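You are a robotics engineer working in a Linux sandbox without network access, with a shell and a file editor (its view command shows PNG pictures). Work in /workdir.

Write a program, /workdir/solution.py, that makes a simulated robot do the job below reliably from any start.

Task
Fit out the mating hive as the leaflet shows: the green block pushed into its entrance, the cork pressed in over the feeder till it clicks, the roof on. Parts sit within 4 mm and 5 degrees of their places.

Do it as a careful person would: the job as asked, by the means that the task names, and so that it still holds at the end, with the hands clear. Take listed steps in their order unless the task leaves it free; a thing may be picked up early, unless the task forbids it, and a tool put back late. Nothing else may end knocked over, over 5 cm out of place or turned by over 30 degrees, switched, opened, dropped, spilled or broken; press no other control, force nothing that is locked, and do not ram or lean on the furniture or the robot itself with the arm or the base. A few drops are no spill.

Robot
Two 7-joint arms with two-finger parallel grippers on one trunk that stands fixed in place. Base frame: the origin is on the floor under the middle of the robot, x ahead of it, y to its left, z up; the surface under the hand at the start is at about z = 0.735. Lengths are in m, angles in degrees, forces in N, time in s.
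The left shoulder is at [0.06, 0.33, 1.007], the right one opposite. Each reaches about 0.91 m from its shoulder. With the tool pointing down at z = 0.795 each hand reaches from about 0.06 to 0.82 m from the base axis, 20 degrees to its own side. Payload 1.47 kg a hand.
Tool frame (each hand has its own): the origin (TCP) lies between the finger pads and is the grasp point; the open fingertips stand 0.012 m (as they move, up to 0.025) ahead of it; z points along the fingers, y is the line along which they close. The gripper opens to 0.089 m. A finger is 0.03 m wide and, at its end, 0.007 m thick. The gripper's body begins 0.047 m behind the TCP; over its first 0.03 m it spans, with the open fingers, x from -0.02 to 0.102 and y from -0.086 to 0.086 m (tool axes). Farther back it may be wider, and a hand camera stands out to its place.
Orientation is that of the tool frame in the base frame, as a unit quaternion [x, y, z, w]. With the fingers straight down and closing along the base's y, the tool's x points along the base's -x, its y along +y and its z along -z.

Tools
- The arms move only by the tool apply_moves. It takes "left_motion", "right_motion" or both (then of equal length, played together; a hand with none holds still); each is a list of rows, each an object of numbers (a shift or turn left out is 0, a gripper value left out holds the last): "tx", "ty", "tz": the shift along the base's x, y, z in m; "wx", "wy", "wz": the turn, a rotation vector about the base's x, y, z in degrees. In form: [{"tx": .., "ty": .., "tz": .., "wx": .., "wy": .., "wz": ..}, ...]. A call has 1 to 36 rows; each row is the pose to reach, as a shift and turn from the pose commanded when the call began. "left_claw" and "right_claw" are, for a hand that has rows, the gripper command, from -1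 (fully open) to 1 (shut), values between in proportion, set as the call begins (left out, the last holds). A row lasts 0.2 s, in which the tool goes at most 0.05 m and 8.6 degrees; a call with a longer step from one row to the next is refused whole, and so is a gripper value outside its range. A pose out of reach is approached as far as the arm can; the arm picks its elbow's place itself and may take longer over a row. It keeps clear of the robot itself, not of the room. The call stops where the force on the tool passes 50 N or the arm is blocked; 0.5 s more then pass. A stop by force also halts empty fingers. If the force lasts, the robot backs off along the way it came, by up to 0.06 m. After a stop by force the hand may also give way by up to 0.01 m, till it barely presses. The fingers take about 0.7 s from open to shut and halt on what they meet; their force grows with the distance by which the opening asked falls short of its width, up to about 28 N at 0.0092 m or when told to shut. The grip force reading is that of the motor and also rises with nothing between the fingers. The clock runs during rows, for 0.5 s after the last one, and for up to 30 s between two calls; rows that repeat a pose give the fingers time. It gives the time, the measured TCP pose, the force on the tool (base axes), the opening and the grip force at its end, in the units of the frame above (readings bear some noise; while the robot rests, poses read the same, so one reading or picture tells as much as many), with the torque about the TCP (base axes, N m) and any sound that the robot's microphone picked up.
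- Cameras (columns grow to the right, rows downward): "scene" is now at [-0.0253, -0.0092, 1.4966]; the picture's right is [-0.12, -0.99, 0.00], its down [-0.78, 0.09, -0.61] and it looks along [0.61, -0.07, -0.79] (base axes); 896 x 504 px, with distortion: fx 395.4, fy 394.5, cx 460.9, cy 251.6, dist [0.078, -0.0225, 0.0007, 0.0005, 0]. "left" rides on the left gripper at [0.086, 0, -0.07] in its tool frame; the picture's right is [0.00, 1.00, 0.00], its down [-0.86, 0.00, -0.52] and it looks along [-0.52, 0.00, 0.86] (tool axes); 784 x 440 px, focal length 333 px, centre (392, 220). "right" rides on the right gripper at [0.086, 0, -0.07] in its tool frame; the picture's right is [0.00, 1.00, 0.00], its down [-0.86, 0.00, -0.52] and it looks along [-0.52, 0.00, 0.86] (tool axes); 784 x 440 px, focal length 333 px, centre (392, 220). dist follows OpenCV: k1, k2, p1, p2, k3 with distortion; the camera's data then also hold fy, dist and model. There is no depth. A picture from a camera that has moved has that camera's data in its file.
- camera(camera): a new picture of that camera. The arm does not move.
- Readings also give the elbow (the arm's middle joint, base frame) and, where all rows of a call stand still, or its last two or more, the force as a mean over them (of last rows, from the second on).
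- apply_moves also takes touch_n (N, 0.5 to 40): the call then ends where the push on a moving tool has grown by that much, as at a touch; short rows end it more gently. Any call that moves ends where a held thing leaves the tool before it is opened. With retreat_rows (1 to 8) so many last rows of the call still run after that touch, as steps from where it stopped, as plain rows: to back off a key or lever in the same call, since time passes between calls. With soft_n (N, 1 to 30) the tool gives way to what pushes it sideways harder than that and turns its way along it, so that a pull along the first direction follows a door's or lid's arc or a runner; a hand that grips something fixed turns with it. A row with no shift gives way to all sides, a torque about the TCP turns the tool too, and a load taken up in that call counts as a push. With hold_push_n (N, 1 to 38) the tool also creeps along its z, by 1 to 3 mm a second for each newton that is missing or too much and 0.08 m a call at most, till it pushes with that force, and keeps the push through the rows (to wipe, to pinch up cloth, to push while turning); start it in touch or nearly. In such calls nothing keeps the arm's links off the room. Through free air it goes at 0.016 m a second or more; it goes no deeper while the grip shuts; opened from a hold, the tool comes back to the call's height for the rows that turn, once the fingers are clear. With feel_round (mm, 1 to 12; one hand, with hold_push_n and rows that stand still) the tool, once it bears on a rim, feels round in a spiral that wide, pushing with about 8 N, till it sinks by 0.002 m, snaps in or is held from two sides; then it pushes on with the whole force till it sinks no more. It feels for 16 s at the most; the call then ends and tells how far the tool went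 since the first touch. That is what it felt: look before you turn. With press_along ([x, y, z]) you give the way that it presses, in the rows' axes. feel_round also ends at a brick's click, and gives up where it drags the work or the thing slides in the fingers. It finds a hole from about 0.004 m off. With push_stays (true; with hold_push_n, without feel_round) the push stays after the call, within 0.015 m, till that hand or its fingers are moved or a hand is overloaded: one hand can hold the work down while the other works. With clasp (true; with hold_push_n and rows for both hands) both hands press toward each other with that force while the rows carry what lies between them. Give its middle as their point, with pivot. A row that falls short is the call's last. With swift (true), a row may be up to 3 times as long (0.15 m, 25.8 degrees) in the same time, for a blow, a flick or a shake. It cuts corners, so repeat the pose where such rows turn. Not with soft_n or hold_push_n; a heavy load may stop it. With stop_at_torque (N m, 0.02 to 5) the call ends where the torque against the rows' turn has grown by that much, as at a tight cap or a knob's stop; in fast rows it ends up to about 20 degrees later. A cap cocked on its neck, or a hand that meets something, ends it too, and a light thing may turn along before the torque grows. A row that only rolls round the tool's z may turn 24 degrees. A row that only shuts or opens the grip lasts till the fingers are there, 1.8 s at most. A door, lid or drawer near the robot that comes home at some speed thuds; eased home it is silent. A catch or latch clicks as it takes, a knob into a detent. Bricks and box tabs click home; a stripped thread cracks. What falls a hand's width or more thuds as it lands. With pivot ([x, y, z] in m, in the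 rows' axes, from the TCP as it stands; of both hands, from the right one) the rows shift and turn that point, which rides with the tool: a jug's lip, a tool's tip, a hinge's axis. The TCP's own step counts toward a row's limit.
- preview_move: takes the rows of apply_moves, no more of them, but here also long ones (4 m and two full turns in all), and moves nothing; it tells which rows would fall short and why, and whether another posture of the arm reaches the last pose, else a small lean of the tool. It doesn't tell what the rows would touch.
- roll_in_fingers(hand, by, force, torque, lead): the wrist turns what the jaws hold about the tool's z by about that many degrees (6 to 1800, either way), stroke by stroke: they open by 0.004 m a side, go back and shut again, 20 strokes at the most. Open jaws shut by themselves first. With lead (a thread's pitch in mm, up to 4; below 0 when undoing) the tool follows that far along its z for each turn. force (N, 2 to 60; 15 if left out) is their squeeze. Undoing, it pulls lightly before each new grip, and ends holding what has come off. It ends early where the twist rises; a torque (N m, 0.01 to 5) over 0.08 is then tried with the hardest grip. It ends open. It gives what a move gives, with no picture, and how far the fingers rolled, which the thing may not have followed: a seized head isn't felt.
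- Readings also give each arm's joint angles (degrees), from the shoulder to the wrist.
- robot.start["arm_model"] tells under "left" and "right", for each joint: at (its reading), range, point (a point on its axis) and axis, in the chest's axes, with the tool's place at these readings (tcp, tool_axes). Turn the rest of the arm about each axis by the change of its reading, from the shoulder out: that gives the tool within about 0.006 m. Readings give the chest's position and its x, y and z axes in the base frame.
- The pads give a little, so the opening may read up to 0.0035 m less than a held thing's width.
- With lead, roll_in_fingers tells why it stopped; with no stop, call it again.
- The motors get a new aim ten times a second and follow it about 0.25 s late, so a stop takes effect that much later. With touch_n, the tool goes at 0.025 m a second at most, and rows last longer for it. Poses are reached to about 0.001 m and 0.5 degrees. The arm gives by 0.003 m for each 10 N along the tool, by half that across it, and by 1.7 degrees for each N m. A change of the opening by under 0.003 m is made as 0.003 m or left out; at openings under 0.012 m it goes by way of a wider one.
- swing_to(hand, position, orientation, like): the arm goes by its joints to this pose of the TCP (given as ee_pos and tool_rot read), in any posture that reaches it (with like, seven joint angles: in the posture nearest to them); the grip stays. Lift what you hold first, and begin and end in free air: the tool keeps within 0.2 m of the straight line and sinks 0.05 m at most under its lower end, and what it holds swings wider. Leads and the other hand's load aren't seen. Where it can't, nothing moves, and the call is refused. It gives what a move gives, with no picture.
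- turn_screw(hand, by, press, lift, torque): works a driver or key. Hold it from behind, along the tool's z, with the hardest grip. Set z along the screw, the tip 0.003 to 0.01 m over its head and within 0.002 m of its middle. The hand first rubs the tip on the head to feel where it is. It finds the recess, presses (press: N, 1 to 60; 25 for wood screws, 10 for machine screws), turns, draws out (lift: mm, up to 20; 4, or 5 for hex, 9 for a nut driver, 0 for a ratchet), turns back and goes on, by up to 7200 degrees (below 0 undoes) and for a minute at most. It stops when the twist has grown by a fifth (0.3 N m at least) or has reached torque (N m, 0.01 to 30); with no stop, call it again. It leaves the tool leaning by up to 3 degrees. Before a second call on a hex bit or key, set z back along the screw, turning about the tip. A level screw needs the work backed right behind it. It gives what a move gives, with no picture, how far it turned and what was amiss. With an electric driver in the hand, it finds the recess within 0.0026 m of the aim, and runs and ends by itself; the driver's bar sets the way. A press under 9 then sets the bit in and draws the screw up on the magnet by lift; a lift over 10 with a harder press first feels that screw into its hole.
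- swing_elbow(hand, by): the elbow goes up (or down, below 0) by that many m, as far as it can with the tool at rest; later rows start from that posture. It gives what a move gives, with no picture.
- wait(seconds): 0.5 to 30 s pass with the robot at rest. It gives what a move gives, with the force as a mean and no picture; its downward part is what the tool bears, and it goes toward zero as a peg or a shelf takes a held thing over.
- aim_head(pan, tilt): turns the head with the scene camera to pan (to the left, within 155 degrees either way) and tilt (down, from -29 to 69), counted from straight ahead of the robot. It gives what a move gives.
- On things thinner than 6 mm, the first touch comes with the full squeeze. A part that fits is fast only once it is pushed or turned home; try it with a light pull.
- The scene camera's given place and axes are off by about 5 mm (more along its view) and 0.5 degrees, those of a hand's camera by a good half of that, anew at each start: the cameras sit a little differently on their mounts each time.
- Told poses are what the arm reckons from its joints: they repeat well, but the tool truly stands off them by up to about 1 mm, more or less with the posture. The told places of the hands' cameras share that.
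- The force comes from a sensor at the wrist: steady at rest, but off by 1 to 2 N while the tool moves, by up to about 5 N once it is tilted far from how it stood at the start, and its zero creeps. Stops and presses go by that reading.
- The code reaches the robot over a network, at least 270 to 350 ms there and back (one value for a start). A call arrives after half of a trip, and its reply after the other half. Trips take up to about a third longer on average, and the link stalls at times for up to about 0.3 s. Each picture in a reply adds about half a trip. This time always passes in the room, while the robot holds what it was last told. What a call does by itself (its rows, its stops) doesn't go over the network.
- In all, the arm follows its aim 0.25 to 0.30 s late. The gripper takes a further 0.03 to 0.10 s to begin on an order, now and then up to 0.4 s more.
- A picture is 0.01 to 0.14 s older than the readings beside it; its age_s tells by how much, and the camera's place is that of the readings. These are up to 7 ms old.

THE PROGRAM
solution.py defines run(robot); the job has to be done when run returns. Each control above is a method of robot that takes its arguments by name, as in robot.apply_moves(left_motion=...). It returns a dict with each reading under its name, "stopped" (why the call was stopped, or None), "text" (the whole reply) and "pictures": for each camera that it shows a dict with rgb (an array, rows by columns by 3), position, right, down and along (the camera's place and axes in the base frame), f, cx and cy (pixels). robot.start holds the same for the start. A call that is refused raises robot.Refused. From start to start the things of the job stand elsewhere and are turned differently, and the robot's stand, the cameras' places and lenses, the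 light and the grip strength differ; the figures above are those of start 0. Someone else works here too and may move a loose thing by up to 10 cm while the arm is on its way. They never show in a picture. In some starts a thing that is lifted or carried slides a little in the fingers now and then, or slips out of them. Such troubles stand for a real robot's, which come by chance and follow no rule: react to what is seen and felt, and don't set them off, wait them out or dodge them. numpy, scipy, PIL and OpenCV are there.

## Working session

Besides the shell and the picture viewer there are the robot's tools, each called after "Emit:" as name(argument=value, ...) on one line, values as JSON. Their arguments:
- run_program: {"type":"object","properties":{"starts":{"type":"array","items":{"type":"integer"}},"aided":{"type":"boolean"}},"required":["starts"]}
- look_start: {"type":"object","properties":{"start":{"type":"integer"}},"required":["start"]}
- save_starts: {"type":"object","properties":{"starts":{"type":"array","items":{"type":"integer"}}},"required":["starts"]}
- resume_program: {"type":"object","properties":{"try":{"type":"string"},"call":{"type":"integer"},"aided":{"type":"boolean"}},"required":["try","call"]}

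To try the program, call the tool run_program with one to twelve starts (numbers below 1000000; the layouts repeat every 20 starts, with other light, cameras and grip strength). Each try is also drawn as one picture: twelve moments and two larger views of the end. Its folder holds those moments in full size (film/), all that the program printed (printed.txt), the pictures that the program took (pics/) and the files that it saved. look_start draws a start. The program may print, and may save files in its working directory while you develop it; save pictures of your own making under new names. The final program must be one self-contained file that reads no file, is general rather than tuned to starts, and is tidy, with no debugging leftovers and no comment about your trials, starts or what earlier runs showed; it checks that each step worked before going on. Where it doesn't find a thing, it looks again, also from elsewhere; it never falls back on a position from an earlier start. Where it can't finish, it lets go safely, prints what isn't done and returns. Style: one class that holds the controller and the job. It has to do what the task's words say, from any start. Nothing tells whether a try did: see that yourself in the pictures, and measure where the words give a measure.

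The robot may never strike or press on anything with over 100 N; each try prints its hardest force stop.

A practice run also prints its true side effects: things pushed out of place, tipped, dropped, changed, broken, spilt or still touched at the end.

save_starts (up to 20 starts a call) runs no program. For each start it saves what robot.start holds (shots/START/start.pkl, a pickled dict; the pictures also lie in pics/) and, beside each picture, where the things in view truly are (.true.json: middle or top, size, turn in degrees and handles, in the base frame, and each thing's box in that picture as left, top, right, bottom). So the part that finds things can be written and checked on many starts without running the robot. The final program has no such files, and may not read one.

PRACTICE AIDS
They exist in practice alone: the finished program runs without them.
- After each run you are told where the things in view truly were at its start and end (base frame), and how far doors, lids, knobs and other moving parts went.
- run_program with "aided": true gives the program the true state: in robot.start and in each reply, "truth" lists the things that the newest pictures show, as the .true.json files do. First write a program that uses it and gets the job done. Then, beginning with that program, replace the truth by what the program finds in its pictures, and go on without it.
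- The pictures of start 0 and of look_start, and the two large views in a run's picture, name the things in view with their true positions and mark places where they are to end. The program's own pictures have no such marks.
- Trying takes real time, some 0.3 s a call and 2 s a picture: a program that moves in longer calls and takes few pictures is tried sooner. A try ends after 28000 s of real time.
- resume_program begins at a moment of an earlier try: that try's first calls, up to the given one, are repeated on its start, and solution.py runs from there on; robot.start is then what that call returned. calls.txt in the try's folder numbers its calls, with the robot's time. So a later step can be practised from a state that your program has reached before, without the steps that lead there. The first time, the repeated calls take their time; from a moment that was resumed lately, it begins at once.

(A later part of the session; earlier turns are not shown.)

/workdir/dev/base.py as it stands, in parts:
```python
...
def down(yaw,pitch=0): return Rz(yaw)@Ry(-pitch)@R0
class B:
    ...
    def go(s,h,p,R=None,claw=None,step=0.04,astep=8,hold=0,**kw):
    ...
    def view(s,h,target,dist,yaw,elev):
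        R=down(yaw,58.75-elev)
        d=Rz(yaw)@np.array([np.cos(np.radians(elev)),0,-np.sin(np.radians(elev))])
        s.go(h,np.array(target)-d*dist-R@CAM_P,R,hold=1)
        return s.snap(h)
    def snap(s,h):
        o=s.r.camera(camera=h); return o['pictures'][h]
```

Emit:
run_program(starts=[5], aided=true)

```text
start 5: the program ran to its end; ended at 84 s after 49 calls; force stops 0; side effects: none; picture: runs/002_start5/film.png
truly, at the start (base frame, m): hive box middle [0.438, -0.157, 0.798], turned -92.0 degrees; wax frame middle [0.48, 0.244, 0.801], turned -90.0 degrees; wax frame middle [0.48, 0.202, 0.801], turned -90.0 degrees; wax frame middle [0.48, 0.16, 0.801], turned -90.0 degrees; wax frame middle [0.48, 0.118, 0.801], turned -90.0 degrees; queen excluder middle [0.48, 0.072, 0.796], turned -90.0 degrees; feeder tub middle [0.273, 0.12, 0.786], turned 111.0 degrees; entrance block middle [0.377, 0.031, 0.746], turned 115.0 degrees; crown board middle [0.257, -0.184, 0.747], turned -89.0 degrees; hive roof middle [0.46, -0.528, 0.776], turned -4.0 degrees; cork middle [0.573, -0.048, 0.747], turned 161.0 degrees; hive leaflet middle [0.73, -0.12, 0.868], turned -89.0 degrees
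truly, at the end (base frame, m): hive box middle [0.461, -0.215, 0.798], turned -92.0 degrees; wax frame middle [0.48, 0.244, 0.801], turned -90.0 degrees; wax frame middle [0.48, 0.202, 0.801], turned -90.0 degrees; wax frame middle [0.48, 0.16, 0.801], turned -90.0 degrees; wax frame middle [0.48, 0.118, 0.801], turned -90.0 degrees; queen excluder middle [0.49, 0.069, 0.796], turned -90.0 degrees; feeder tub middle [0.273, 0.12, 0.786], turned 111.0 degrees; entrance block middle [0.377, 0.031, 0.746], turned 115.0 degrees; crown board middle [0.257, -0.184, 0.747], turned -89.0 degrees; hive roof middle [0.46, -0.528, 0.776], turned -4.0 degrees; cork middle [0.573, -0.048, 0.747], turned 161.0 degrees
, -68.4, -74.4, 110.0, -62.9, 107.4, -175.5]
right t=34.8 [ 0.375  -0.137   0.8456] err [-0.2  0.2  0.2] 0.35 None F [-0.4, -0.2, 0.1] w 0.0888 [116.3, -70.3, -75.9, 150.1, -81.8, 79.2, -90.6]
right t=37.4 [ 0.3 -0.2  1. ] err [-0.8  0.4  0.8] 0.56 None F [-0.3, -0.2, 0.0] w 0.0888 [106.3, -75.3, -45.2, 141.8, -44.9, 102.4, -100.6]
right t=39.3 [ 0.2823 -0.184   0.8425] err [-0.5  0.3  0.3] 0.28 None F [-0.4, 0.0, -0.1] w 0.0888 [107.0, -78.6, -74.0, 152.8, -59.4, 88.7, -99.7]
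right t=41.6 [ 0.3 -0.2  1. ] err [-0.2  0.9  1.1] 0.36 None F [-0.2, -0.3, -0.1] w 0.0888 [106.4, -75.1, -45.3, 141.6, -44.8, 102.3, -100.5]
right t=44.8 [ 0.4749 -0.528   0.9577] err [-0.  -0.1  0.9] 0.43 None F [-0.2, -0.2, 0.0] w 0.0888 [97.2, -83.4, -64.6, 101.3, -72.0, 123.6, -154.7]
right t=47.3 [ 0.3588 -0.528   0.8739] err [-0.2  0.9  0.7] 0.42 None F [0.1, -0.2, -0.1] w 0.0888 [50.2, -105.0, -69.3, 149.8, -84.0, 100.3, -162.2]
left t=50.5 [0.5372 0.15   0.9155] err [ 0.4 -0.1 -0.4] 0.22 None F [-0.9, 0.2, 1.2] w 0.0888 [36.7, 40.9, -31.4, 72.1, 23.8, 103.8, -174.7]
left t=53.3 [0.4246 0.15   0.928 ] err [-0.5 -0.1 -0.1] 0.18 None F [0.1, 0.1, -0.9] w 0.0888 [59.2, -19.8, -29.5, 144.6, -24.6, 43.1, -133.1]
left t=57.2 [0.4704 0.2545 0.928 ] err [-11.2 -23.2   0.7] 18.71 None F [1.0, -0.1, -0.9] w 0.0888 [115.5, -108.0, -57.9, 133.7, -82.5, 111.8, -175.2]

left t=61.0 [0.3137 0.1114 0.891 ] err [-0.  -0.3 -1. ] 0.30 None F [-0.7, 0.0, 1.1] w 0.0888 [137.6, -83.2, -73.6, 127.1, -54.4, 106.2, -108.8]
left t=63.5 [0.4088 0.0241 0.8506] err [-0.9 -0.2 -0.8] 0.46 None F [-6.2, 3.9, 4.1] w 0.0888 [158.1, -81.2, -84.3, 100.8, -61.6, 104.2, -117.0]
left t=67.1 [0.35 0.35 1.1 ] err [ 0.2 -0.3 -1.1] 0.36 None F [0.2, 0.1, 0.1] w 0.0888 [103.1, -81.6, -36.0, 119.7, -48.1, 128.4, -117.9]
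right t=70.0 [ 0.4  -0.2   1.05] err [0.  0.9 0.8] 0.23 None F [0.3, -0.2, -0.2] w 0.0888 [112.4, -63.0, -53.4, 120.2, -47.1, 103.5, -158.0]
right t=73.6 [0.4754 0.0589 0.9194] err [-1.1  0.9  1.9] 0.52 None F [-0.1, -0.1, -0.1] w 0.0888 [165.9, -93.2, -65.9, 99.4, -89.6, 105.6, -175.1]
right t=77.4 [0.3936 0.041  0.808 ] err [0.1 0.  0.9] 0.28 None F [0.0, -0.1, -0.1] w 0.0888 [161.5, -95.8, -79.5, 113.6, -89.9, 102.1, -110.3]
right t=80.2 [0.36 0.02 1.05] err [0.1 0.4 0.7] 0.31 None F [0.2, -0.5, -0.2] w 0.0888 [167.3, -75.2, -57.3, 99.5, -66.0, 118.4, -107.3]
right t=83.3 [ 0.35 -0.4   1.1 ] err [-0.6 -0.1  0.3] 0.43 None F [-0.2, 0.1, -0.2] w 0.0888 [116.6, -94.3, -25.6, 114.7, -53.8, 147.6, -110.8]
```

```bash
cd /workdir/runs/002_start5; ls . pics film; head -c 5500 printed.txt; cat calls.txt | head -8 | cut -c1-200
```

```text
.:
calls.txt
film
film.png
pics
printed.txt
solution.py

film:
00_0s.png
01_7s.png
02_17s.png
03_23s.png
04_31s.png
05_45s.png
06_50s.png
07_63s.png
08_70s.png
09_77s.png
10_84s.png
11_84s.png

pics:
000_left.json
000_left.png
000_right.json
000_right.png
000_scene.json
000_scene.png
003_right.json
003_right.png
006_right.json
006_right.png
008_right.json
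008_right.png
010_right.json
010_right.png
013_right.json
013_right.png
015_right.json
015_right.png
020_right.json
020_right.png
022_right.json
022_right.png
025_right.json
025_right.png
027_right.json
027_right.png
031_right.json
031_right.png
035_right.json
035_right.png
037_right.json
037_right.png
040_left.json
040_left.png
042_left.json
042_left.png
045_left.json
045_left.png
047_left.json
047_left.png
050_left.json
050_left.png
055_right.json
055_right.png
058_right.json
058_right.png
062_scene.json
062_scene.png
[{'name': 'hive box', 'centre': [0.438, -0.157, 0.798], 'size': [0.228, 0.176, 0.126], 'yaw': -92.0, 'tilt': 0, 'foot_top_z': [0.735, 0.861]}, {'name': 'wax frame', 'centre': [0.48, 0.244, 0.801], 'size': [0.016, 0.12, 0.096], 'yaw': -90.0, 'tilt': 0, 'foot_top_z': [0.753, 0.849]}, {'name': 'wax frame', 'centre': [0.48, 0.202, 0.801], 'size': [0.016, 0.12, 0.096], 'yaw': -90.0, 'tilt': 0, 'foot_top_z': [0.753, 0.849]}, {'name': 'wax frame', 'centre': [0.48, 0.16, 0.801], 'size': [0.016, 0.12, 0.096], 'yaw': -90.0, 'tilt': 0, 'foot_top_z': [0.753, 0.849]}, {'name': 'wax frame', 'centre': [0.48, 0.118, 0.801], 'size': [0.016, 0.12, 0.096], 'yaw': -90.0, 'tilt': 0, 'foot_top_z': [0.753, 0.849]}, {'name': 'queen excluder', 'centre': [0.48, 0.072, 0.796], 'size': [0.004, 0.102, 0.103], 'yaw': -90.0, 'tilt': 0, 'foot_top_z': [0.745, 0.848]}, {'name': 'feeder tub', 'centre': [0.273, 0.12, 0.786], 'size': [0.046, 0.1, 0.102], 'yaw': 111.0, 'tilt': 0, 'foot_top_z': [0.735, 0.837]}, {'name': 'entrance block', 'centre': [0.377, 0.031, 0.746], 'size': [0.058, 0.038, 0.022], 'yaw': 115.0, 'tilt': 0, 'foot_top_z': [0.735, 0.757]}, {'name': 'crown board', 'centre': [0.257, -0.184, 0.747], 'size': [0.212, 0.12, 0.024], 'yaw': -89.0, 'tilt': 0, 'foot_top_z': [0.735, 0.759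]}, {'name': 'hive roof', 'centre': [0.46, -0.528, 0.776], 'size': [0.256, 0.166, 0.082], 'yaw': -4.0, 'tilt': 0, 'foot_top_z': [0.735, 0.817]}, {'name': 'cork', 'centre': [0.573, -0.048, 0.747], 'size': [0.03, 0.03, 0.024], 'yaw': 161.0, 'tilt': 0, 'foot_top_z': [0.735, 0.759]}, {'name': 'hive leaflet', 'centre': [0.73, -0.12, 0.868], 'size': [0.42, 0.193, 0.265], 'yaw': -89.0, 'tilt': 0, 'foot_top_z': [0.735, 1.0]}]
left t=1.6 [0.35 0.3  1.1 ] err [ 0.   0.3 -1.1] 0.11 None F [0.1, -0.3, -0.4] w 0.0888 [53.4, -44.2, -29.6, 125.9, -20.0, 93.9, -150.1]
time_s: 1.6
left_ee_pos: [0.35, 0.3003, 1.0989]
left_tool_rot: [-0.001, 1.0, -0.002, 0.0]
left_contact_force: [0.1, -0.3, -0.4]
left_wrist_torque: [0.05, 0.01, 0.0]
left_grip_width: 0.0888
left_finger_force: 0.1
left_joint angles: [53.4, -44.2, -29.6, 125.9, -20.0, 93.9, -150.1]
left_elbow: [-0.0209, 0.4831, 1.2489]
right_ee_pos: [0.4035, -0.2261, 1.0638]
right_tool_rot: [0.0, 1.0, 0.0, 0.0]
right_contact_force: [0.0, -0.1, 0.1]
right_wrist_torque: [0.02, 0.0, -0.02]
right_grip_width: 0.0888
right_finger_force: 0.0
right_joint angles: [77.2, -36.7, -44.3, 122.6, -24.7, 85.9, -139.0]
right_elbow: [0.0641, -0.4799, 1.264]
left joints allow a turn about the tool's z of: [90.0, -360.0]
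chest position: [-0.0, -0.0002, 1.0069]
chest axes: [[1.0, 0.0, -0.0001], [0.0, 1.0, 0.0001], [0.0001, -0.0001, 1.0]]
head pan, tilt: [-14.3, 59.3]
dict_keys(['stopped', 'text', 'time_s', 'left_ee_pos', 'left_tool_rot', 'left_contact_force', 'left_wrist_torque', 'left_grip_width', 'left_finger_force', 'left_joint angles', 'left_elbow', 'right_ee_pos', 'right_tool_rot', 'right_contact_force', 'right_wrist_torque', 'right_grip_width', 'right_finger_force', 'right_joint angles', 'right_elbow', "left joints allow a turn about the tool's z of", 'chest position', 'chest axes', 'head pan, tilt', 'truth', 'pictures']) dict_keys([])
right t=4.0 [ 0.6474 -0.12    1.0359] err [-0.2  0.3 -0.3] 0.22 None F [-0.3, 0.1, -0.1] w 0.0888 [74.3, 23.2, -61.8, 96.9, 17.3, 50.5, -169.9]
right t=6.8 [0.774  0.02   1.0059] err [-16.5 -19.4   2.9] 0.33 None F [-0.2, -0.1, 0.1] w 0.0888 [34.4, 65.9, -39.4, 18.1, 26.9, 78.7, -156.8]

right t=9.4 [ 0.774  -0.12    1.0059] err [0.1 0.1 2.9] 0.55 None F [-0.6, 0.7, 2.8] w 0.0892 [40.8, 47.0, -42.3, 59.1, 27.7, 60.6, -173.9]
right t=11.8 [ 0.774  -0.26    1.0059] err [-0.4 -0.1  0.4] 0.43 None F [-0.4, 0.0, 0.0] w 0.0888 [11.3, 32.9, -7.5, 73.3, 2.7, 51.6, -175.4]
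right t=14.1 [ 0.71   -0.22    0.9407] err [-0.6  0.9  0.1] 0.39 None F [-0.2, 0.2, -0.1] w 0.0888 [15.3, 28.2, -6.2, 87.6, 1.1, 50.7, -170.3]
right t=16.9 [ 0.71   -0.02    0.9407] err [-0.4  0.6  1. ] 0.18 None F [0.2, -0.2, 0.0] w 0.0888 [30.4, 44.4, -5.3, 60.7, -2.7, 62.7, -152.0]
right t=20.7 [ 0.45 -0.15  1.05] err [-0.3  0.5  0.7] 0.28 None F [-0.2, -0.2, 0.0] w 0.0888 [28.0, -9.7, -3.0, 113.6, -0.2, 76.1, -154.8]
right t=23.4 [ 0.5252 -0.157   0.9355] err [0.2 0.8 1.1] 0.45 None F [-0.2, -0.2, 0.0] w 0.0888 [22.1, 33.3, -8.7, 76.0, 12.4, 101.7, -167.1]
right t=25.8 [ 0.4625 -0.157   0.9387] err [-0.6  0.9  0.2] 0.44 None F [-0.2, -0.2, 0.0] w 0.0888 [30.5, -3.2, -7.3, 125.0, 0.4, 59.5, -157.0]
right t=31.1 [ 0.4564 -0.1313  0.9413] err [-0.   0.5  0.4] 0.48 None F [0.2, -0.2, -0.2] w 0.0888 [139.9, -68.4, -74.4, 110.0, -62.9, 107.4, -175.5]
right t=34.8 [ 0.375  -0.137   0.8456] err [-0.2  0.2  0.2] 0.35 None F [-0.4, -0.2, 0.1] w 0.0888 [116.3, -70.3, -75.9, 150.1, -81.8, 79.2, -90.6]
right t=37.4 [ 0.3 -0.2  1. ] err [-0.8  0.4  0.8] 0.56 None F [-0.3, -0.2, 0.0] w 0.0888 [106.3, -75.3, -45.2, 141.8, -44.9, 102.4, -100.6]
right t=39.3 [ 0.2823 -0.184   0.8425] err [-0.5  0.3  0.3] 0.28 None F [-0.4, 0.0, -0.1] w 0.0888 [107.0, -78.6, -74.0, 152.8, -59.4, 88.7, -99.7]
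right t=41.6 [ 0.3 -0.2  1. ] err [-0.2  0.9  1.1] 0.36 None F [-0.2, -0.3, -0.1] w 0.0888 [106.4, -75.1, -45.3, 141.6, -44.8, 102.3, -100.5]
right t=44.8 [ 0.4749 -0.528   0.9577] err [-0.  -0.1  0.9] 0.43 None F [-0.2, -0.2, 0.0] w 0.0888 [97.2, -83.4, -64.6, 101.3, -72.0, 123.6, -154.7]
right t=47.3 [ 0.3588 -0.528   0.8739] err [-0.2  0.9  0.7] 0.42 None F [0.1, -0.2, -0.1] w 0.0888 [50.2, -105.0, -69.3, 149.8, -84.0, 100.3, -162.2]
left t=50.5 [0.5372 0.15   0.91551 1.6 s apply_moves
2 4.0 s apply_moves
3 4.4 s camera
4 6.8 s apply_moves
5 7.2 s camera
6 9.4 s apply_moves
7 9.8 s camera
8 11.8 s apply_moves
```

```bash
cd /workdir; cat > dev/mont.py <<'E'
import sys,cv2,numpy as np
# usage: mont.py out cols scale rot files...
out,cols,sc,rot=sys.argv[1],int(sys.argv[2]),float(sys.argv[3]),int(sys.argv[4])
ims=[]
for f in sys.argv[5:]:
    crop=None
    if '@' in f: f,c=f.split('@'); crop=list(map(int,c.split(',')))
    im=cv2.imread(f)
    if crop: im=im[crop[1]:crop[3],crop[0]:crop[2]]
    if rot: im=im[::-1,::-1]
    ims.append(cv2.resize(im,None,fx=sc,fy=sc,interpolation=cv2.INTER_CUBIC if sc>1 else cv2.INTER_AREA))
h=max(i.shape[0] for i in ims);w=max(i.shape[1] for i in ims)
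rows=(len(ims)+cols-1)//cols
M=np.zeros((rows*h,cols*w,3),np.uint8)
for k,i in enumerate(ims): M[k//cols*h:k//cols*h+i.shape[0],k%cols*w:k%cols*w+i.shape[1]]=i
cv2.imwrite(out,M)
E
cd runs/002_start5/pics; python3 /workdir/dev/mont.py /workdir/pics/a.png 2 1 1 003_right.png 006_right.png 008_right.png 010_right.png 013_right.png 015_right.png
```

```text
(no output)
```

View /workdir/pics/a.png

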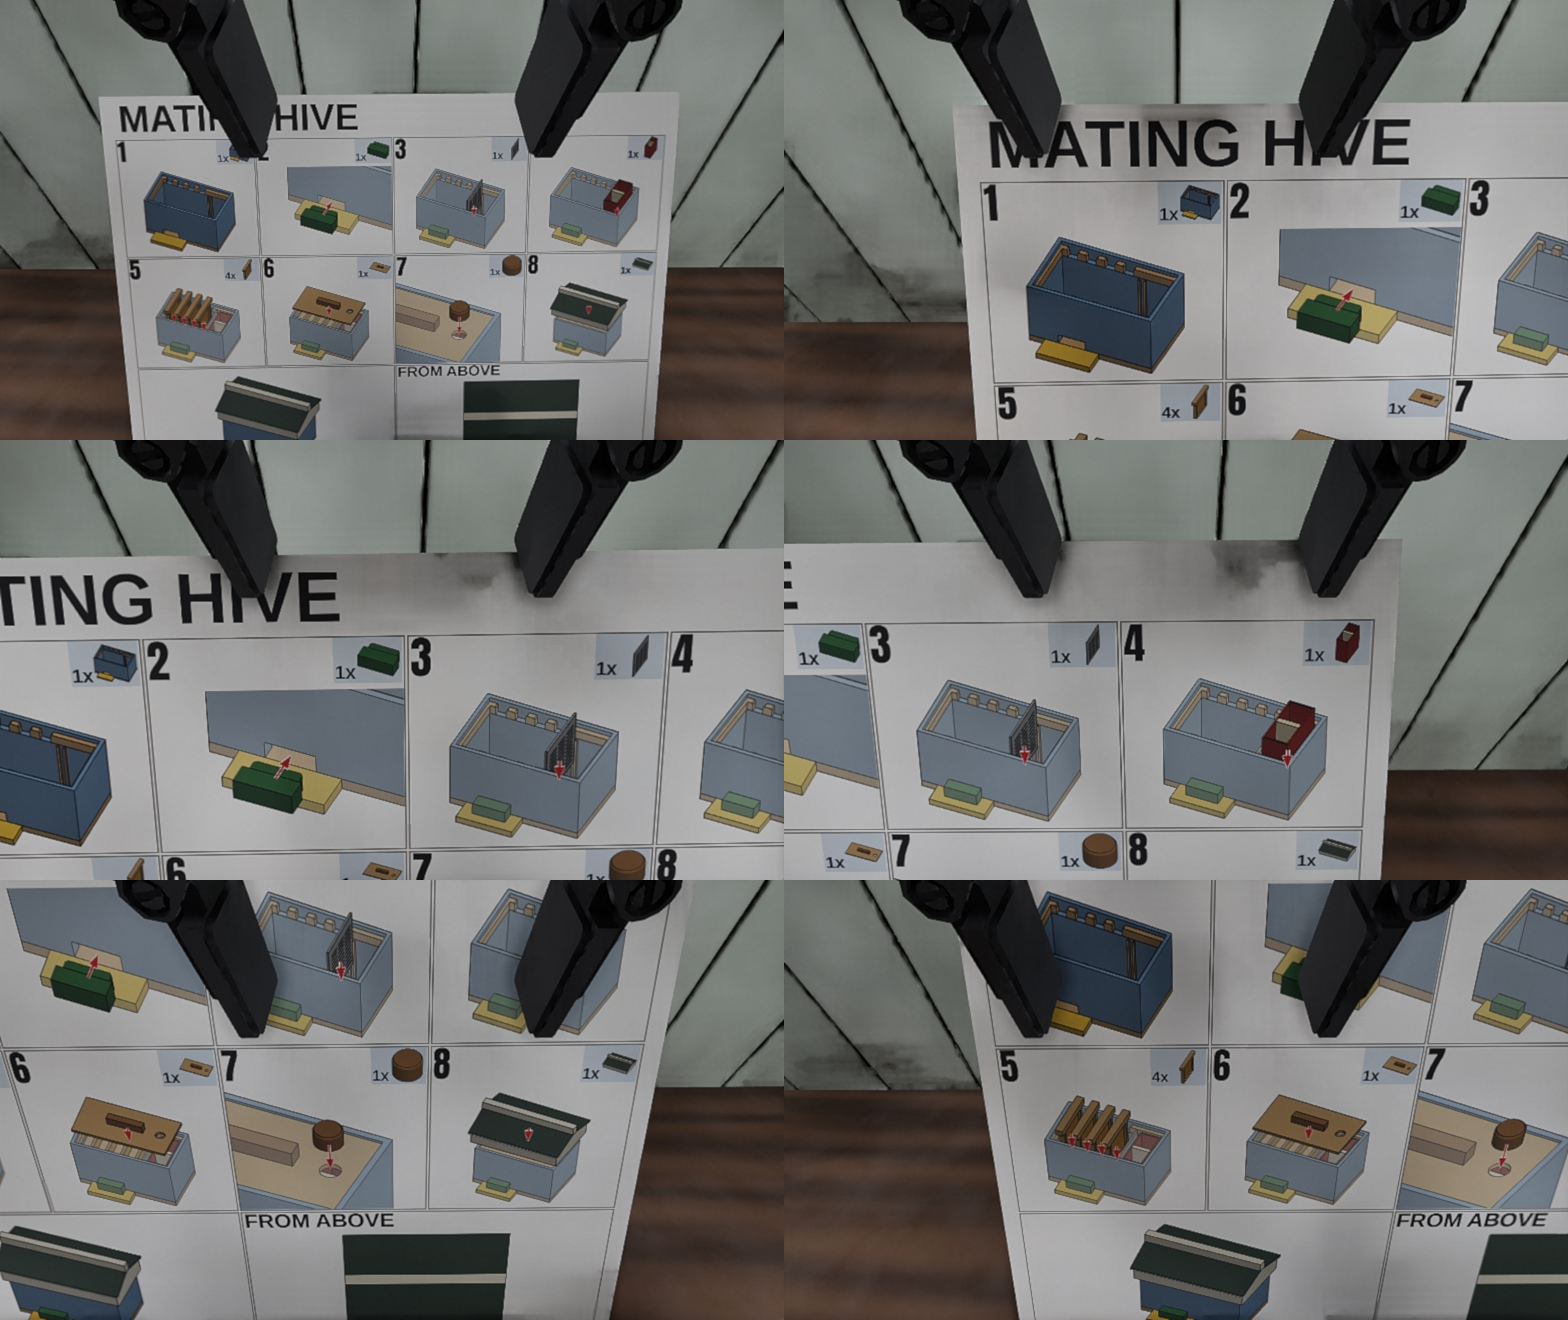

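```bash
cd /workdir/runs/002_start5/pics; python3 /workdir/dev/mont.py /workdir/pics/a.png 2 1 0 020_right.png 022_right.png 025_right.png 027_right.png 031_right.png 037_right.png;  python3 /workdir/dev/mont.py /workdir/pics/b.png 2 1 0 040_left.png 042_left.png 045_left.png 047_left.png 055_right.png 058_right.png
```

```text
(no output)
```

View /workdir/pics/a.png

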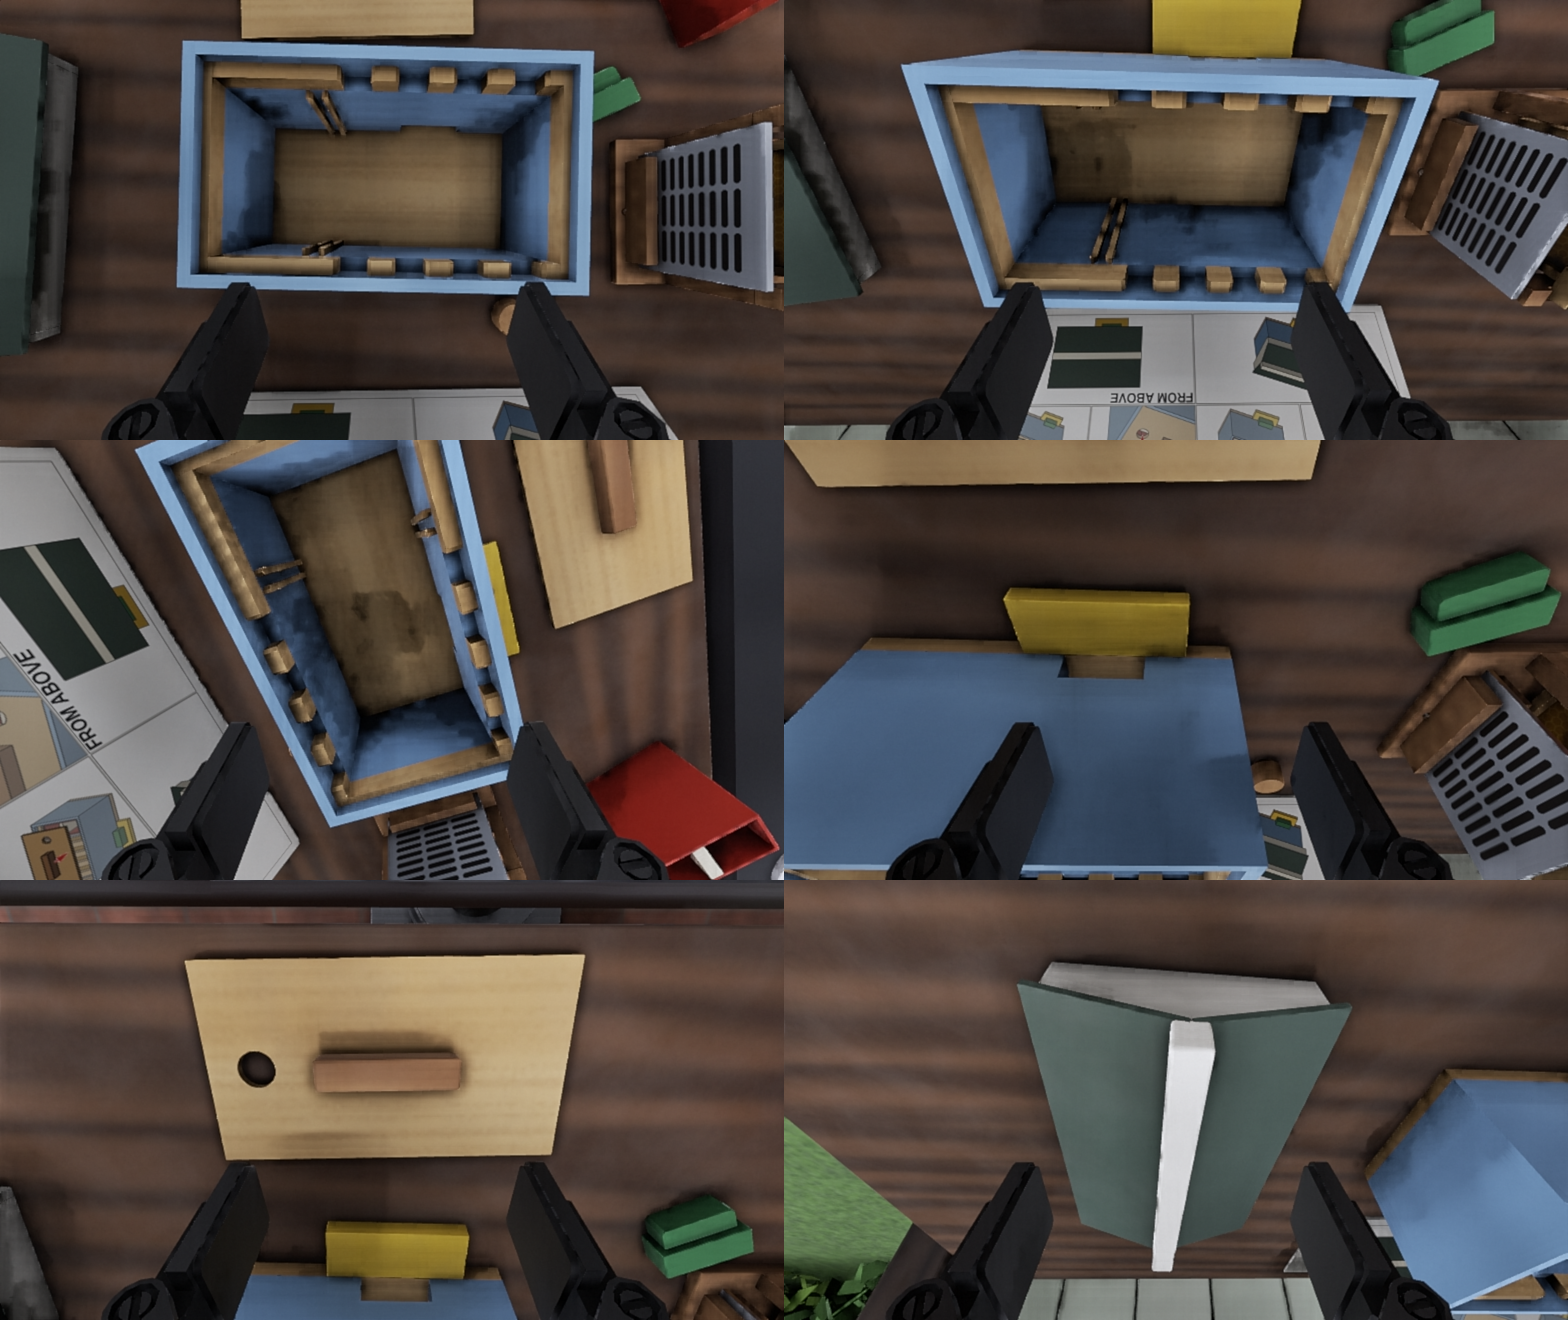

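View /workdir/pics/b.png

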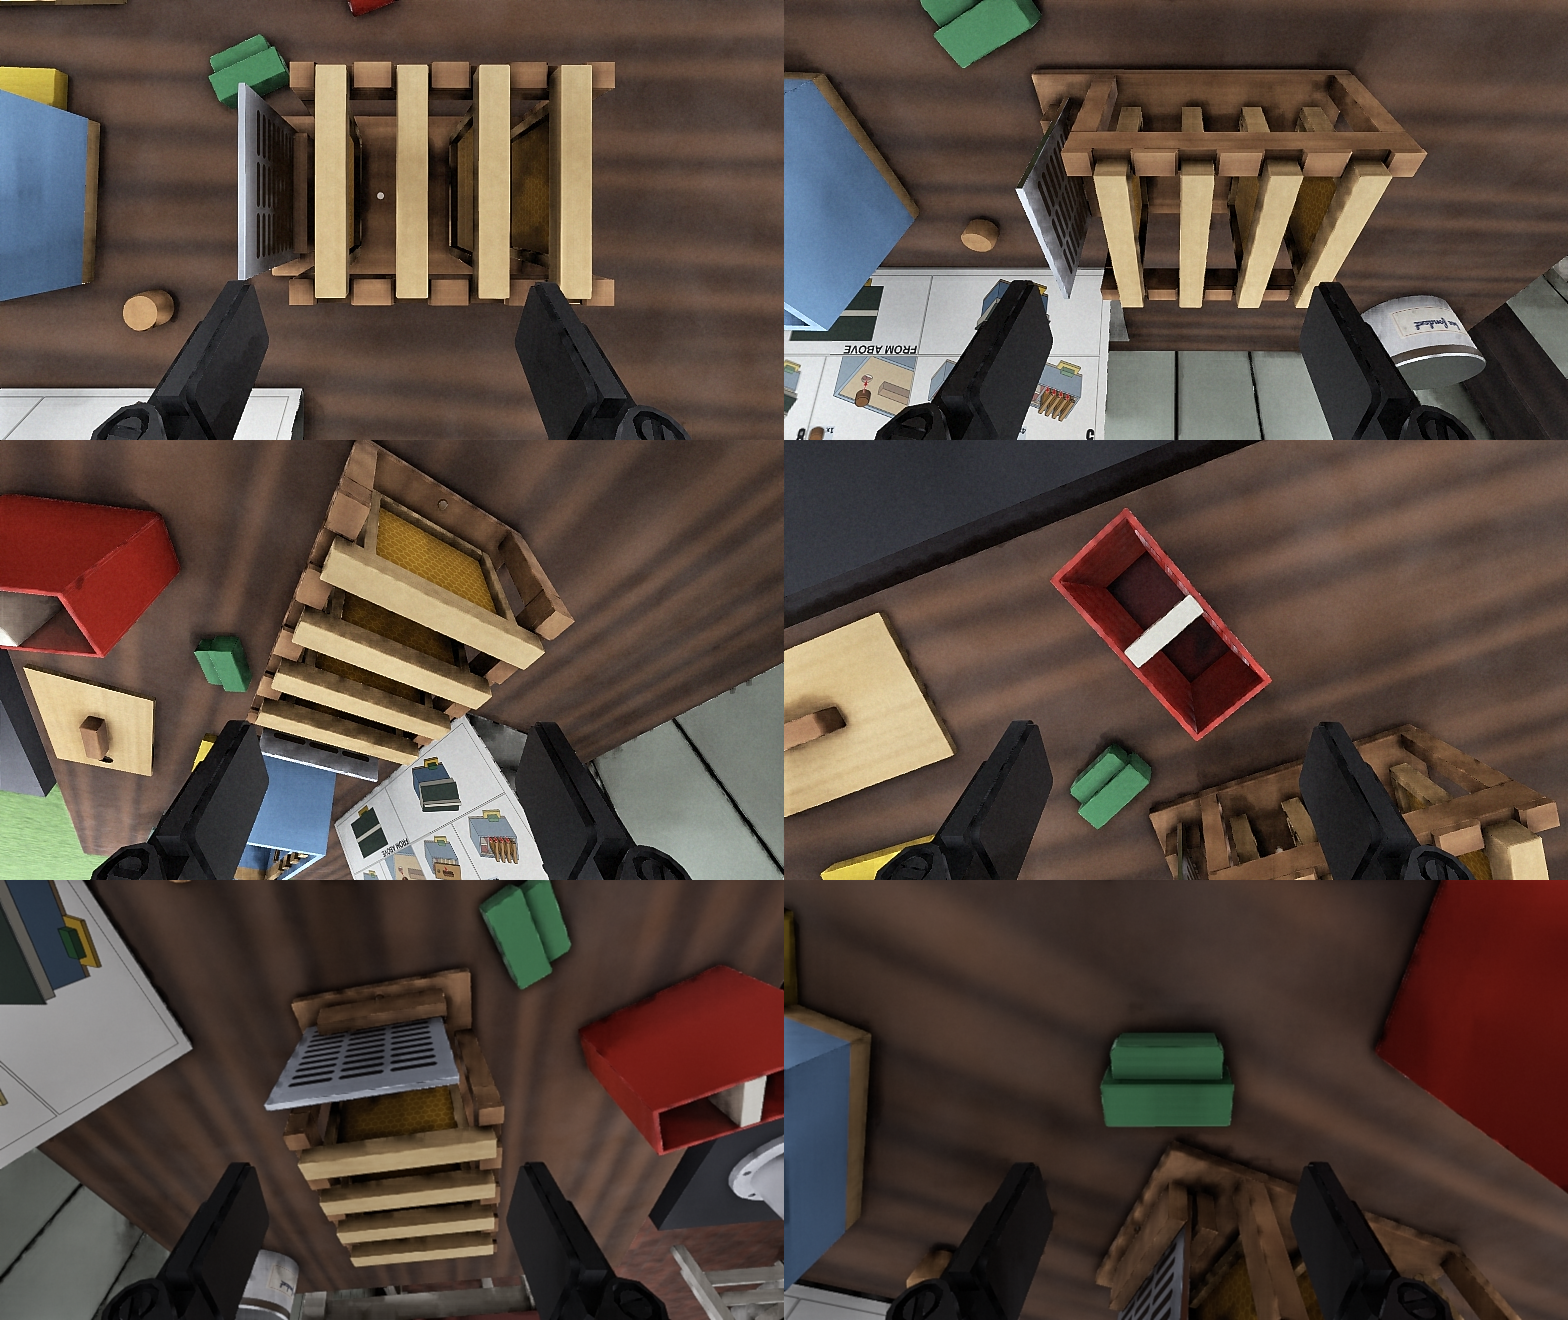

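```bash
cd /workdir
python3 - <<'E'
import pickle,numpy as np
from scipy.spatial.transform import Rotation as Rot
for i in range(0,20,3):
    d=pickle.load(open(f'shots/{i}/start.pkl','rb'))
    for h in('left','right'):
        p=d['pictures'][h]; R=Rot.from_quat(d[h+'_tool_rot']).as_matrix()
        print(i,h,p['f'],p['cx'],p['cy'],p.get('dist'),p['rgb'].shape,(R.T@(p['position']-d[h+'_ee_pos'])).round(4),(R.T@p['along']).round(4))
    p=d['pictures']['scene']; print('   ',p['f'],p['cx'],p['cy'],p.get('dist'),p['rgb'].shape,p['position'],p.get('model'))
E
cat > dev/kin.py <<'E'
import numpy as np
from scipy.spatial.transform import Rotation as Rot
class Arm:
    def __init__(s,m,chest):
        s.at=np.radians(m['at']); s.lo,s.hi=np.radians(m['range']).T
        s.pt=np.array(m['point'])+chest; s.ax=np.array(m['axis']); s.ax/=np.linalg.norm(s.ax,axis=1)[:,None]
        s.tcp=np.array(m['tcp'])+chest; s.R=np.array(m['tool_axes']).T
        s.K=np.cross(np.eye(3),s.ax[:,None,:]); s.K2=s.K@s.K
    def fk(s,q):
        d=(q-s.at)[:,None,None]; T=np.eye(3)+np.sin(d)*s.K+(1-np.cos(d))*s.K2
        R=np.eye(3);t=np.zeros(3);P=np.empty((7,3));A=np.empty((7,3))
        for i in range(7):
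            P[i]=R@s.pt[i]+t;A[i]=R@s.ax[i]; R=R@T[i]; t=P[i]-R@s.pt[i]
        return R@s.tcp+t,R@s.R,P,A
    def ik(s,p,R,q,margin=8,n=60):
        q=q.copy(); m=np.radians(margin)
        for k in range(n):
            t,Q,P,A=s.fk(q)
            e=np.r_[p-t,0.3*Rot.from_matrix(R@Q.T).as_rotvec()]
            if np.linalg.norm(e)<5e-4:return q
            J=np.vstack([np.cross(A,t-P).T,0.3*A.T])
            dq=J.T@np.linalg.solve(J@J.T+1e-3*np.eye(6),e)
            q=np.clip(q+dq*min(1,0.5/np.abs(dq).max()),s.lo+m,s.hi-m)
        return None
E
python3 - <<'E'
import sys; sys.path.insert(0,'/workdir/dev')
from kin import *; from base import *; import pickle
d=pickle.load(open('/workdir/shots/5/start.pkl','rb'))
for h in ('right','left'):
    a=Arm(d['arm_model'][h],np.array(d['chest position']))
    t,Q,P,A=a.fk(np.zeros(7)); print(h,t.round(4),'\n',Q.round(3),'\n',np.c_[P,A].round(3))
a=Arm(d['arm_model']['right'],np.array(d['chest position']))
print(a.fk(np.radians([161.5, -95.8, -79.5, 113.6, -89.9, 102.1, -110.3]))[0],[0.3936, 0.041,  0.808 ])
E
```

```text
0 left 333.0 392.0 220.0 None (440, 784, 3) [ 0.0863 -0.0006 -0.0702] [-0.5177 -0.0009  0.8555]
0 right 333.0 392.0 220.0 None (440, 784, 3) [ 0.0872  0.0008 -0.07  ] [-5.173e-01 -4.000e-04  8.557e-01]
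    395.4 460.9 251.6 [ 0.078  -0.0225  0.0007  0.0005  0.    ] (504, 896, 3) [-0.0253 -0.0092  1.4966] radial
3 left 333.0 392.0 220.0 None (440, 784, 3) [ 0.0863  0.0004 -0.0702] [-0.5189  0.0009  0.8549]
3 right 333.0 392.0 220.0 None (440, 784, 3) [ 0.0854 -0.0008 -0.0698] [-0.5195 -0.      0.8545]
    313.9 460.9 251.6 [ 0.078  -0.0225  0.0007  0.0005  0.    ] (504, 896, 3) [-0.0277 -0.0182  1.4957] radial
6 left 333.0 392.0 220.0 None (440, 784, 3) [ 0.0864 -0.0002 -0.0701] [-0.5171 -0.0012  0.8559]
6 right 333.0 392.0 220.0 None (440, 784, 3) [ 0.0866  0.0011 -0.0697] [-0.5177 -0.002   0.8557]
    307.4 460.9 251.6 [ 0.078  -0.0225  0.0007  0.0005  0.    ] (504, 896, 3) [-0.0337 -0.0215  1.4898] radial
9 left 333.0 392.0 220.0 None (440, 784, 3) [ 0.0862  0.0003 -0.0699] [-0.5174 -0.0021  0.8558]
9 right 333.0 392.0 220.0 None (440, 784, 3) [ 0.0856 -0.0008 -0.0699] [-5.163e-01 -4.000e-04  8.565e-01]
    346.9 460.9 251.6 [ 0.078  -0.0225  0.0007  0.0005  0.    ] (504, 896, 3) [-0.0324 -0.0113  1.4885] radial
12 left 333.0 392.0 220.0 None (440, 784, 3) [ 0.0865 -0.0001 -0.07  ] [-0.5173  0.001   0.8558]
12 right 333.0 392.0 220.0 None (440, 784, 3) [ 0.0858  0.0009 -0.0701] [-0.5164  0.0017  0.8563]
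    354.2 460.9 251.6 [ 0.078  -0.0225  0.0007  0.0005  0.    ] (504, 896, 3) [-0.0352 -0.0207  1.4879] radial
15 left 333.0 392.0 220.0 None (440, 784, 3) [ 0.0866  0.0003 -0.0703] [-5.168e-01 -8.000e-04  8.562e-01]
15 right 333.0 392.0 220.0 None (440, 784, 3) [ 0.0859 -0.0002 -0.0702] [-0.5173 -0.0009  0.8558]
    330.2 460.9 251.6 [ 0.078  -0.0225  0.0007  0.0005  0.    ] (504, 896, 3) [-0.0362 -0.0257  1.4887] radial
18 left 333.0 392.0 220.0 None (440, 784, 3) [ 0.0862 -0.0003 -0.07  ] [-5.177e-01  4.000e-04  8.555e-01]
18 right 333.0 392.0 220.0 None (440, 784, 3) [ 0.0879 -0.     -0.0696] [-5.168e-01  8.000e-04  8.560e-01]
    351.3 460.9 251.6 [ 0.078  -0.0225  0.0007  0.0005  0.    ] (504, 896, 3) [-0.0357 -0.0203  1.4874] radial
right [-0.0411 -0.3302  1.8893] 
 [[-1.  0.  0.]
 [-0. -1.  0.]
 [ 0.  0.  1.]] 
 [[ 0.06  -0.33   1.007  0.     0.     1.   ]
 [ 0.06  -0.33   1.007 -0.     1.     0.   ]
 [ 0.06  -0.33   1.3    0.    -0.     1.   ]
 [ 0.112 -0.33   1.3   -0.     1.     0.   ]
 [ 0.035 -0.33   1.642  0.    -0.     1.   ]
 [ 0.035 -0.33   1.642 -0.     1.    -0.   ]
 [-0.041 -0.33   1.739  0.     0.     1.   ]]
left [-0.0411  0.3299  1.8891] 
 [[-1. -0. -0.]
 [ 0. -1. -0.]
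 [-0. -0.  1.]] 
 [[ 0.06   0.33   1.007  0.     0.    -1.   ]
 [ 0.06   0.33   1.007  0.     1.     0.   ]
 [ 0.06   0.33   1.3   -0.    -0.    -1.   ]
 [ 0.112  0.33   1.3    0.     1.    -0.   ]
 [ 0.035  0.33   1.642  0.     0.    -1.   ]
 [ 0.035  0.33   1.642  0.     1.     0.   ]
 [-0.041  0.33   1.739  0.     0.    -1.   ]]
[0.3933312  0.04105277 0.80899836] [0.3936, 0.041, 0.808]
```

View /workdir/runs/002_start5/film.png

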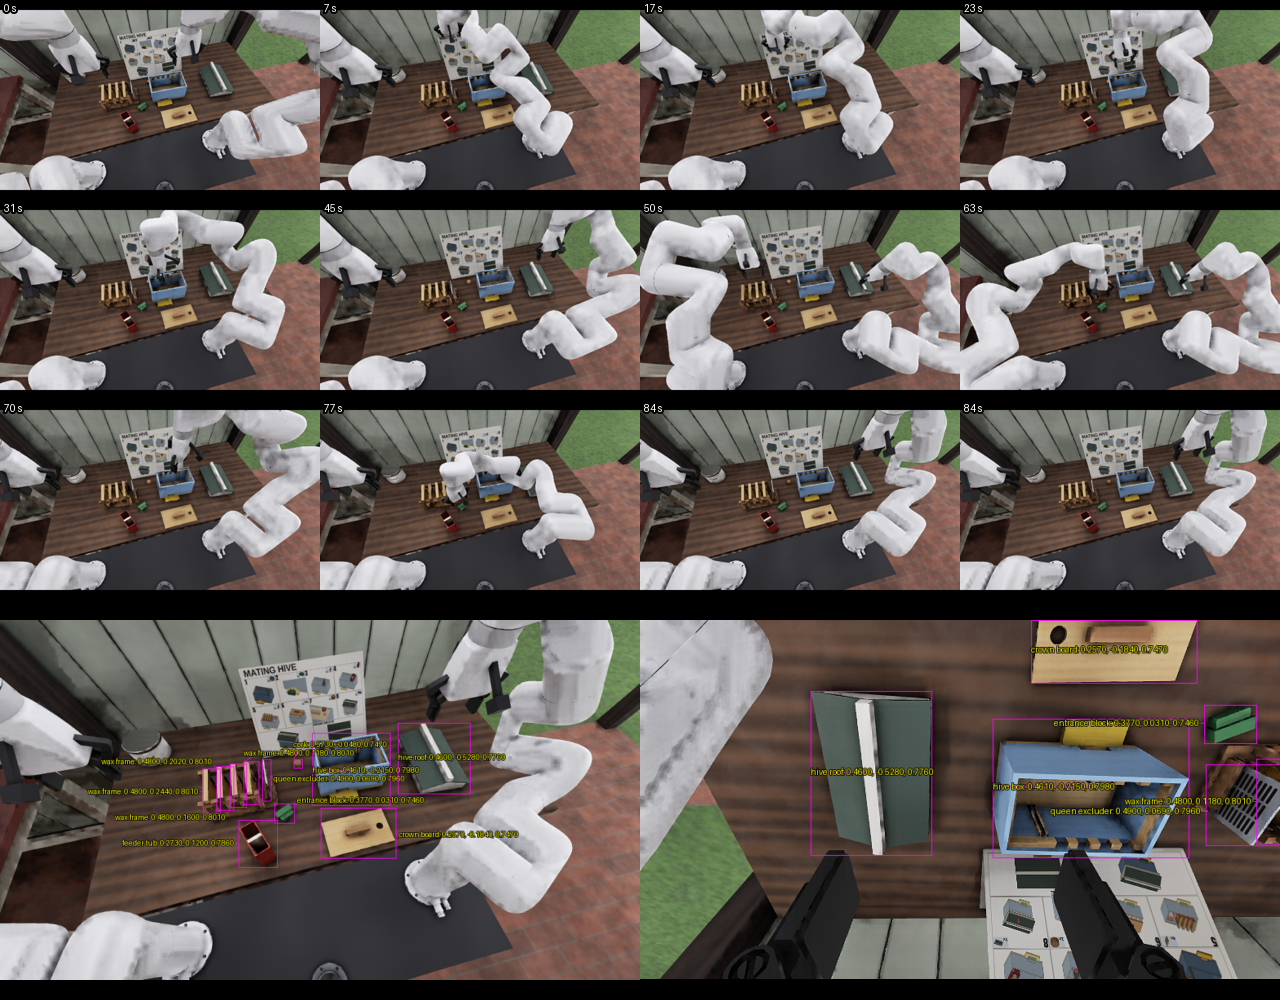

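```bash
cd /workdir; cat > dev/rec.py <<'E'

import pickle as _pk, time as _tm
class Rec:
    """dev only: logs every call and reply"""
    def __init__(s,robot):
        s._r=robot; s.start=robot.start; s.Refused=robot.Refused; s.log=[('start',{},s._slim(robot.start))]
    def _slim(s,o):
        import cv2
        d=dict(o); d['pictures']={c:{k:(v if k!='rgb' else cv2.imencode('.png',v)[1]) for k,v in p.items()} for c,p in o.get('pictures',{}).items()}
        return d
    def __getattr__(s,n):
        f=getattr(s._r,n)
        def g(**kw):
            try: o=f(**kw)
            except s.Refused as e:
                s.log.append((n,kw,{'refused':str(e),'pictures':{}})); raise
            s.log.append((n,kw,s._slim(o))); return o
        return g
    def save(s): _pk.dump(s.log,open('log.pkl','wb'))
E
cat dev/base.py dev/rec.py > solution.py; cat >> solution.py <<'E'
def run(robot):
    robot=Rec(robot)
    try: job(robot)
    finally: robot.save()
def job(robot):
    b=B(robot)
    def swing(h,p,R):
        try:
            b.last=robot.swing_to(hand=h,position=list(map(float,p)),orientation=list(map(float,Rot.from_matrix(R).as_quat())))
            b.cmd[h]=(np.array(p,float),R); print('swing',h,b.last['time_s'],b.last[h+'_ee_pos'],b.last[h+'_joint angles'],b.last['text'].split('time_s')[0])
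        except robot.Refused as e: print('refused',e)
    b.go('left',[0.35,0.4,1.1])
    def hive():
        for t in b.r.log[::-1]:
            for x in t[2].get('truth',[]):
                if x['name']=='hive box': return np.array([x['centre'][0]+0.02,x['centre'][1],0.82])
    b.view('right',hive()+[0.02,0,0],0.24,0,90)
    b.view('right',hive()+[0.02,0,0],0.24,0,60)
    b.view('right',hive()+[0.06,-0.05,0.0],0.17,0,55)
    b.view('right',hive()+[0,-0.02,0],0.30,-90,90)
    b.view('right',hive()+[0,-0.06,0],0.19,-90,70)
    b.view('right',hive()+[-0.02,0,0],0.24,-179,90)
    b.view('right',hive()+[-0.02,-0.05,0],0.18,-179,90)
    b.view('right',hive()+[-0.02,0,0],0.26,-179,65)
    b.view('right',hive()+[0,0,0],0.28,-265,75)
    b.go('right',[0.4,-0.2,1.0],down(-179))
    b.view('right',[0.27,-0.2,0.74],0.2,-179,80)
    b.go('right',[0.3,-0.2,1.0],down(-179))
    b.view('right',[0.40,-0.46,0.78],0.3,-179,85)
    b.view('right',[0.418,-0.47,0.78],0.27,-84,50)
    b.go('right',[0.3,-0.46,1.0],down(0))
    b.view('right',[0.30,-0.47,0.78],0.17,6,42)
    b.go('right',[0.3,-0.4,1.0],down(0))
    b.go('right',[0.3,-0.052,1.0],down(0))
    b.view('right',[0.36,-0.052,0.76],0.14,0,45)
    b.go('right',[0.36,-0.15,0.84])
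    b.view('right',hive()+[-0.068,0.036,-0.06],0.15,0,45)
    b.go('right',[0.35,-0.15,1.0],down(0))
    b.go('right',[0.35,-0.45,1.1],down(0))
    b.view('left',[0.5,0.12,0.82],0.2,0,90)
    b.view('left',[0.48,0.15,0.82],0.24,90,75)
    b.view('left',[0.46,0.12,0.82],0.2,179,80)
    b.view('left',hive()+[-0.02,0.05,0],0.26,170,90)
    b.view('left',[0.48,0.17,0.82],0.22,270,45)
    b.view('left',[0.298,0.21,0.82],0.18,270,60)
    b.view('left',[0.28,0.225,0.82],0.17,179,85)
    b.go('left',[0.31,0.076,0.95],down(179))
    b.view('left',[0.31,0.076,0.745],0.15,157,80)
    b.view('left',[0.33,0.085,0.745],0.16,67,65)
    b.go('left',[0.31,0.2,1.1],down(179))
    b.go('left',[0.38,0.3,1.1],down(270))
    b.go('right',[0.40,-0.13,1.05],down(0))
    b.view('left',[0.38,-0.13,1.16],0.30,270,5)
    b.go('right',[0.40,-0.13,1.05],down(-90))
    b.snap('left')
    for c in (0.0,0.4,1.0):
        b.go('right',[0.40,-0.13,1.05],claw=c); b.snap('left'); b.snap('right')
    b.go('right',[0.40,-0.06,1.13],claw=0.4); b.snap('left')
    b.go('right',[0.40,-0.3,1.1],claw=-1)
    swing('right',[0.4,-0.3,1.1],down(90))
    print(robot.preview_move(right_motion=[{'tx':0.2},{'tx':0.5},{'tx':0.1,'wz':120}]))
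E
```

```text
(no output)
```

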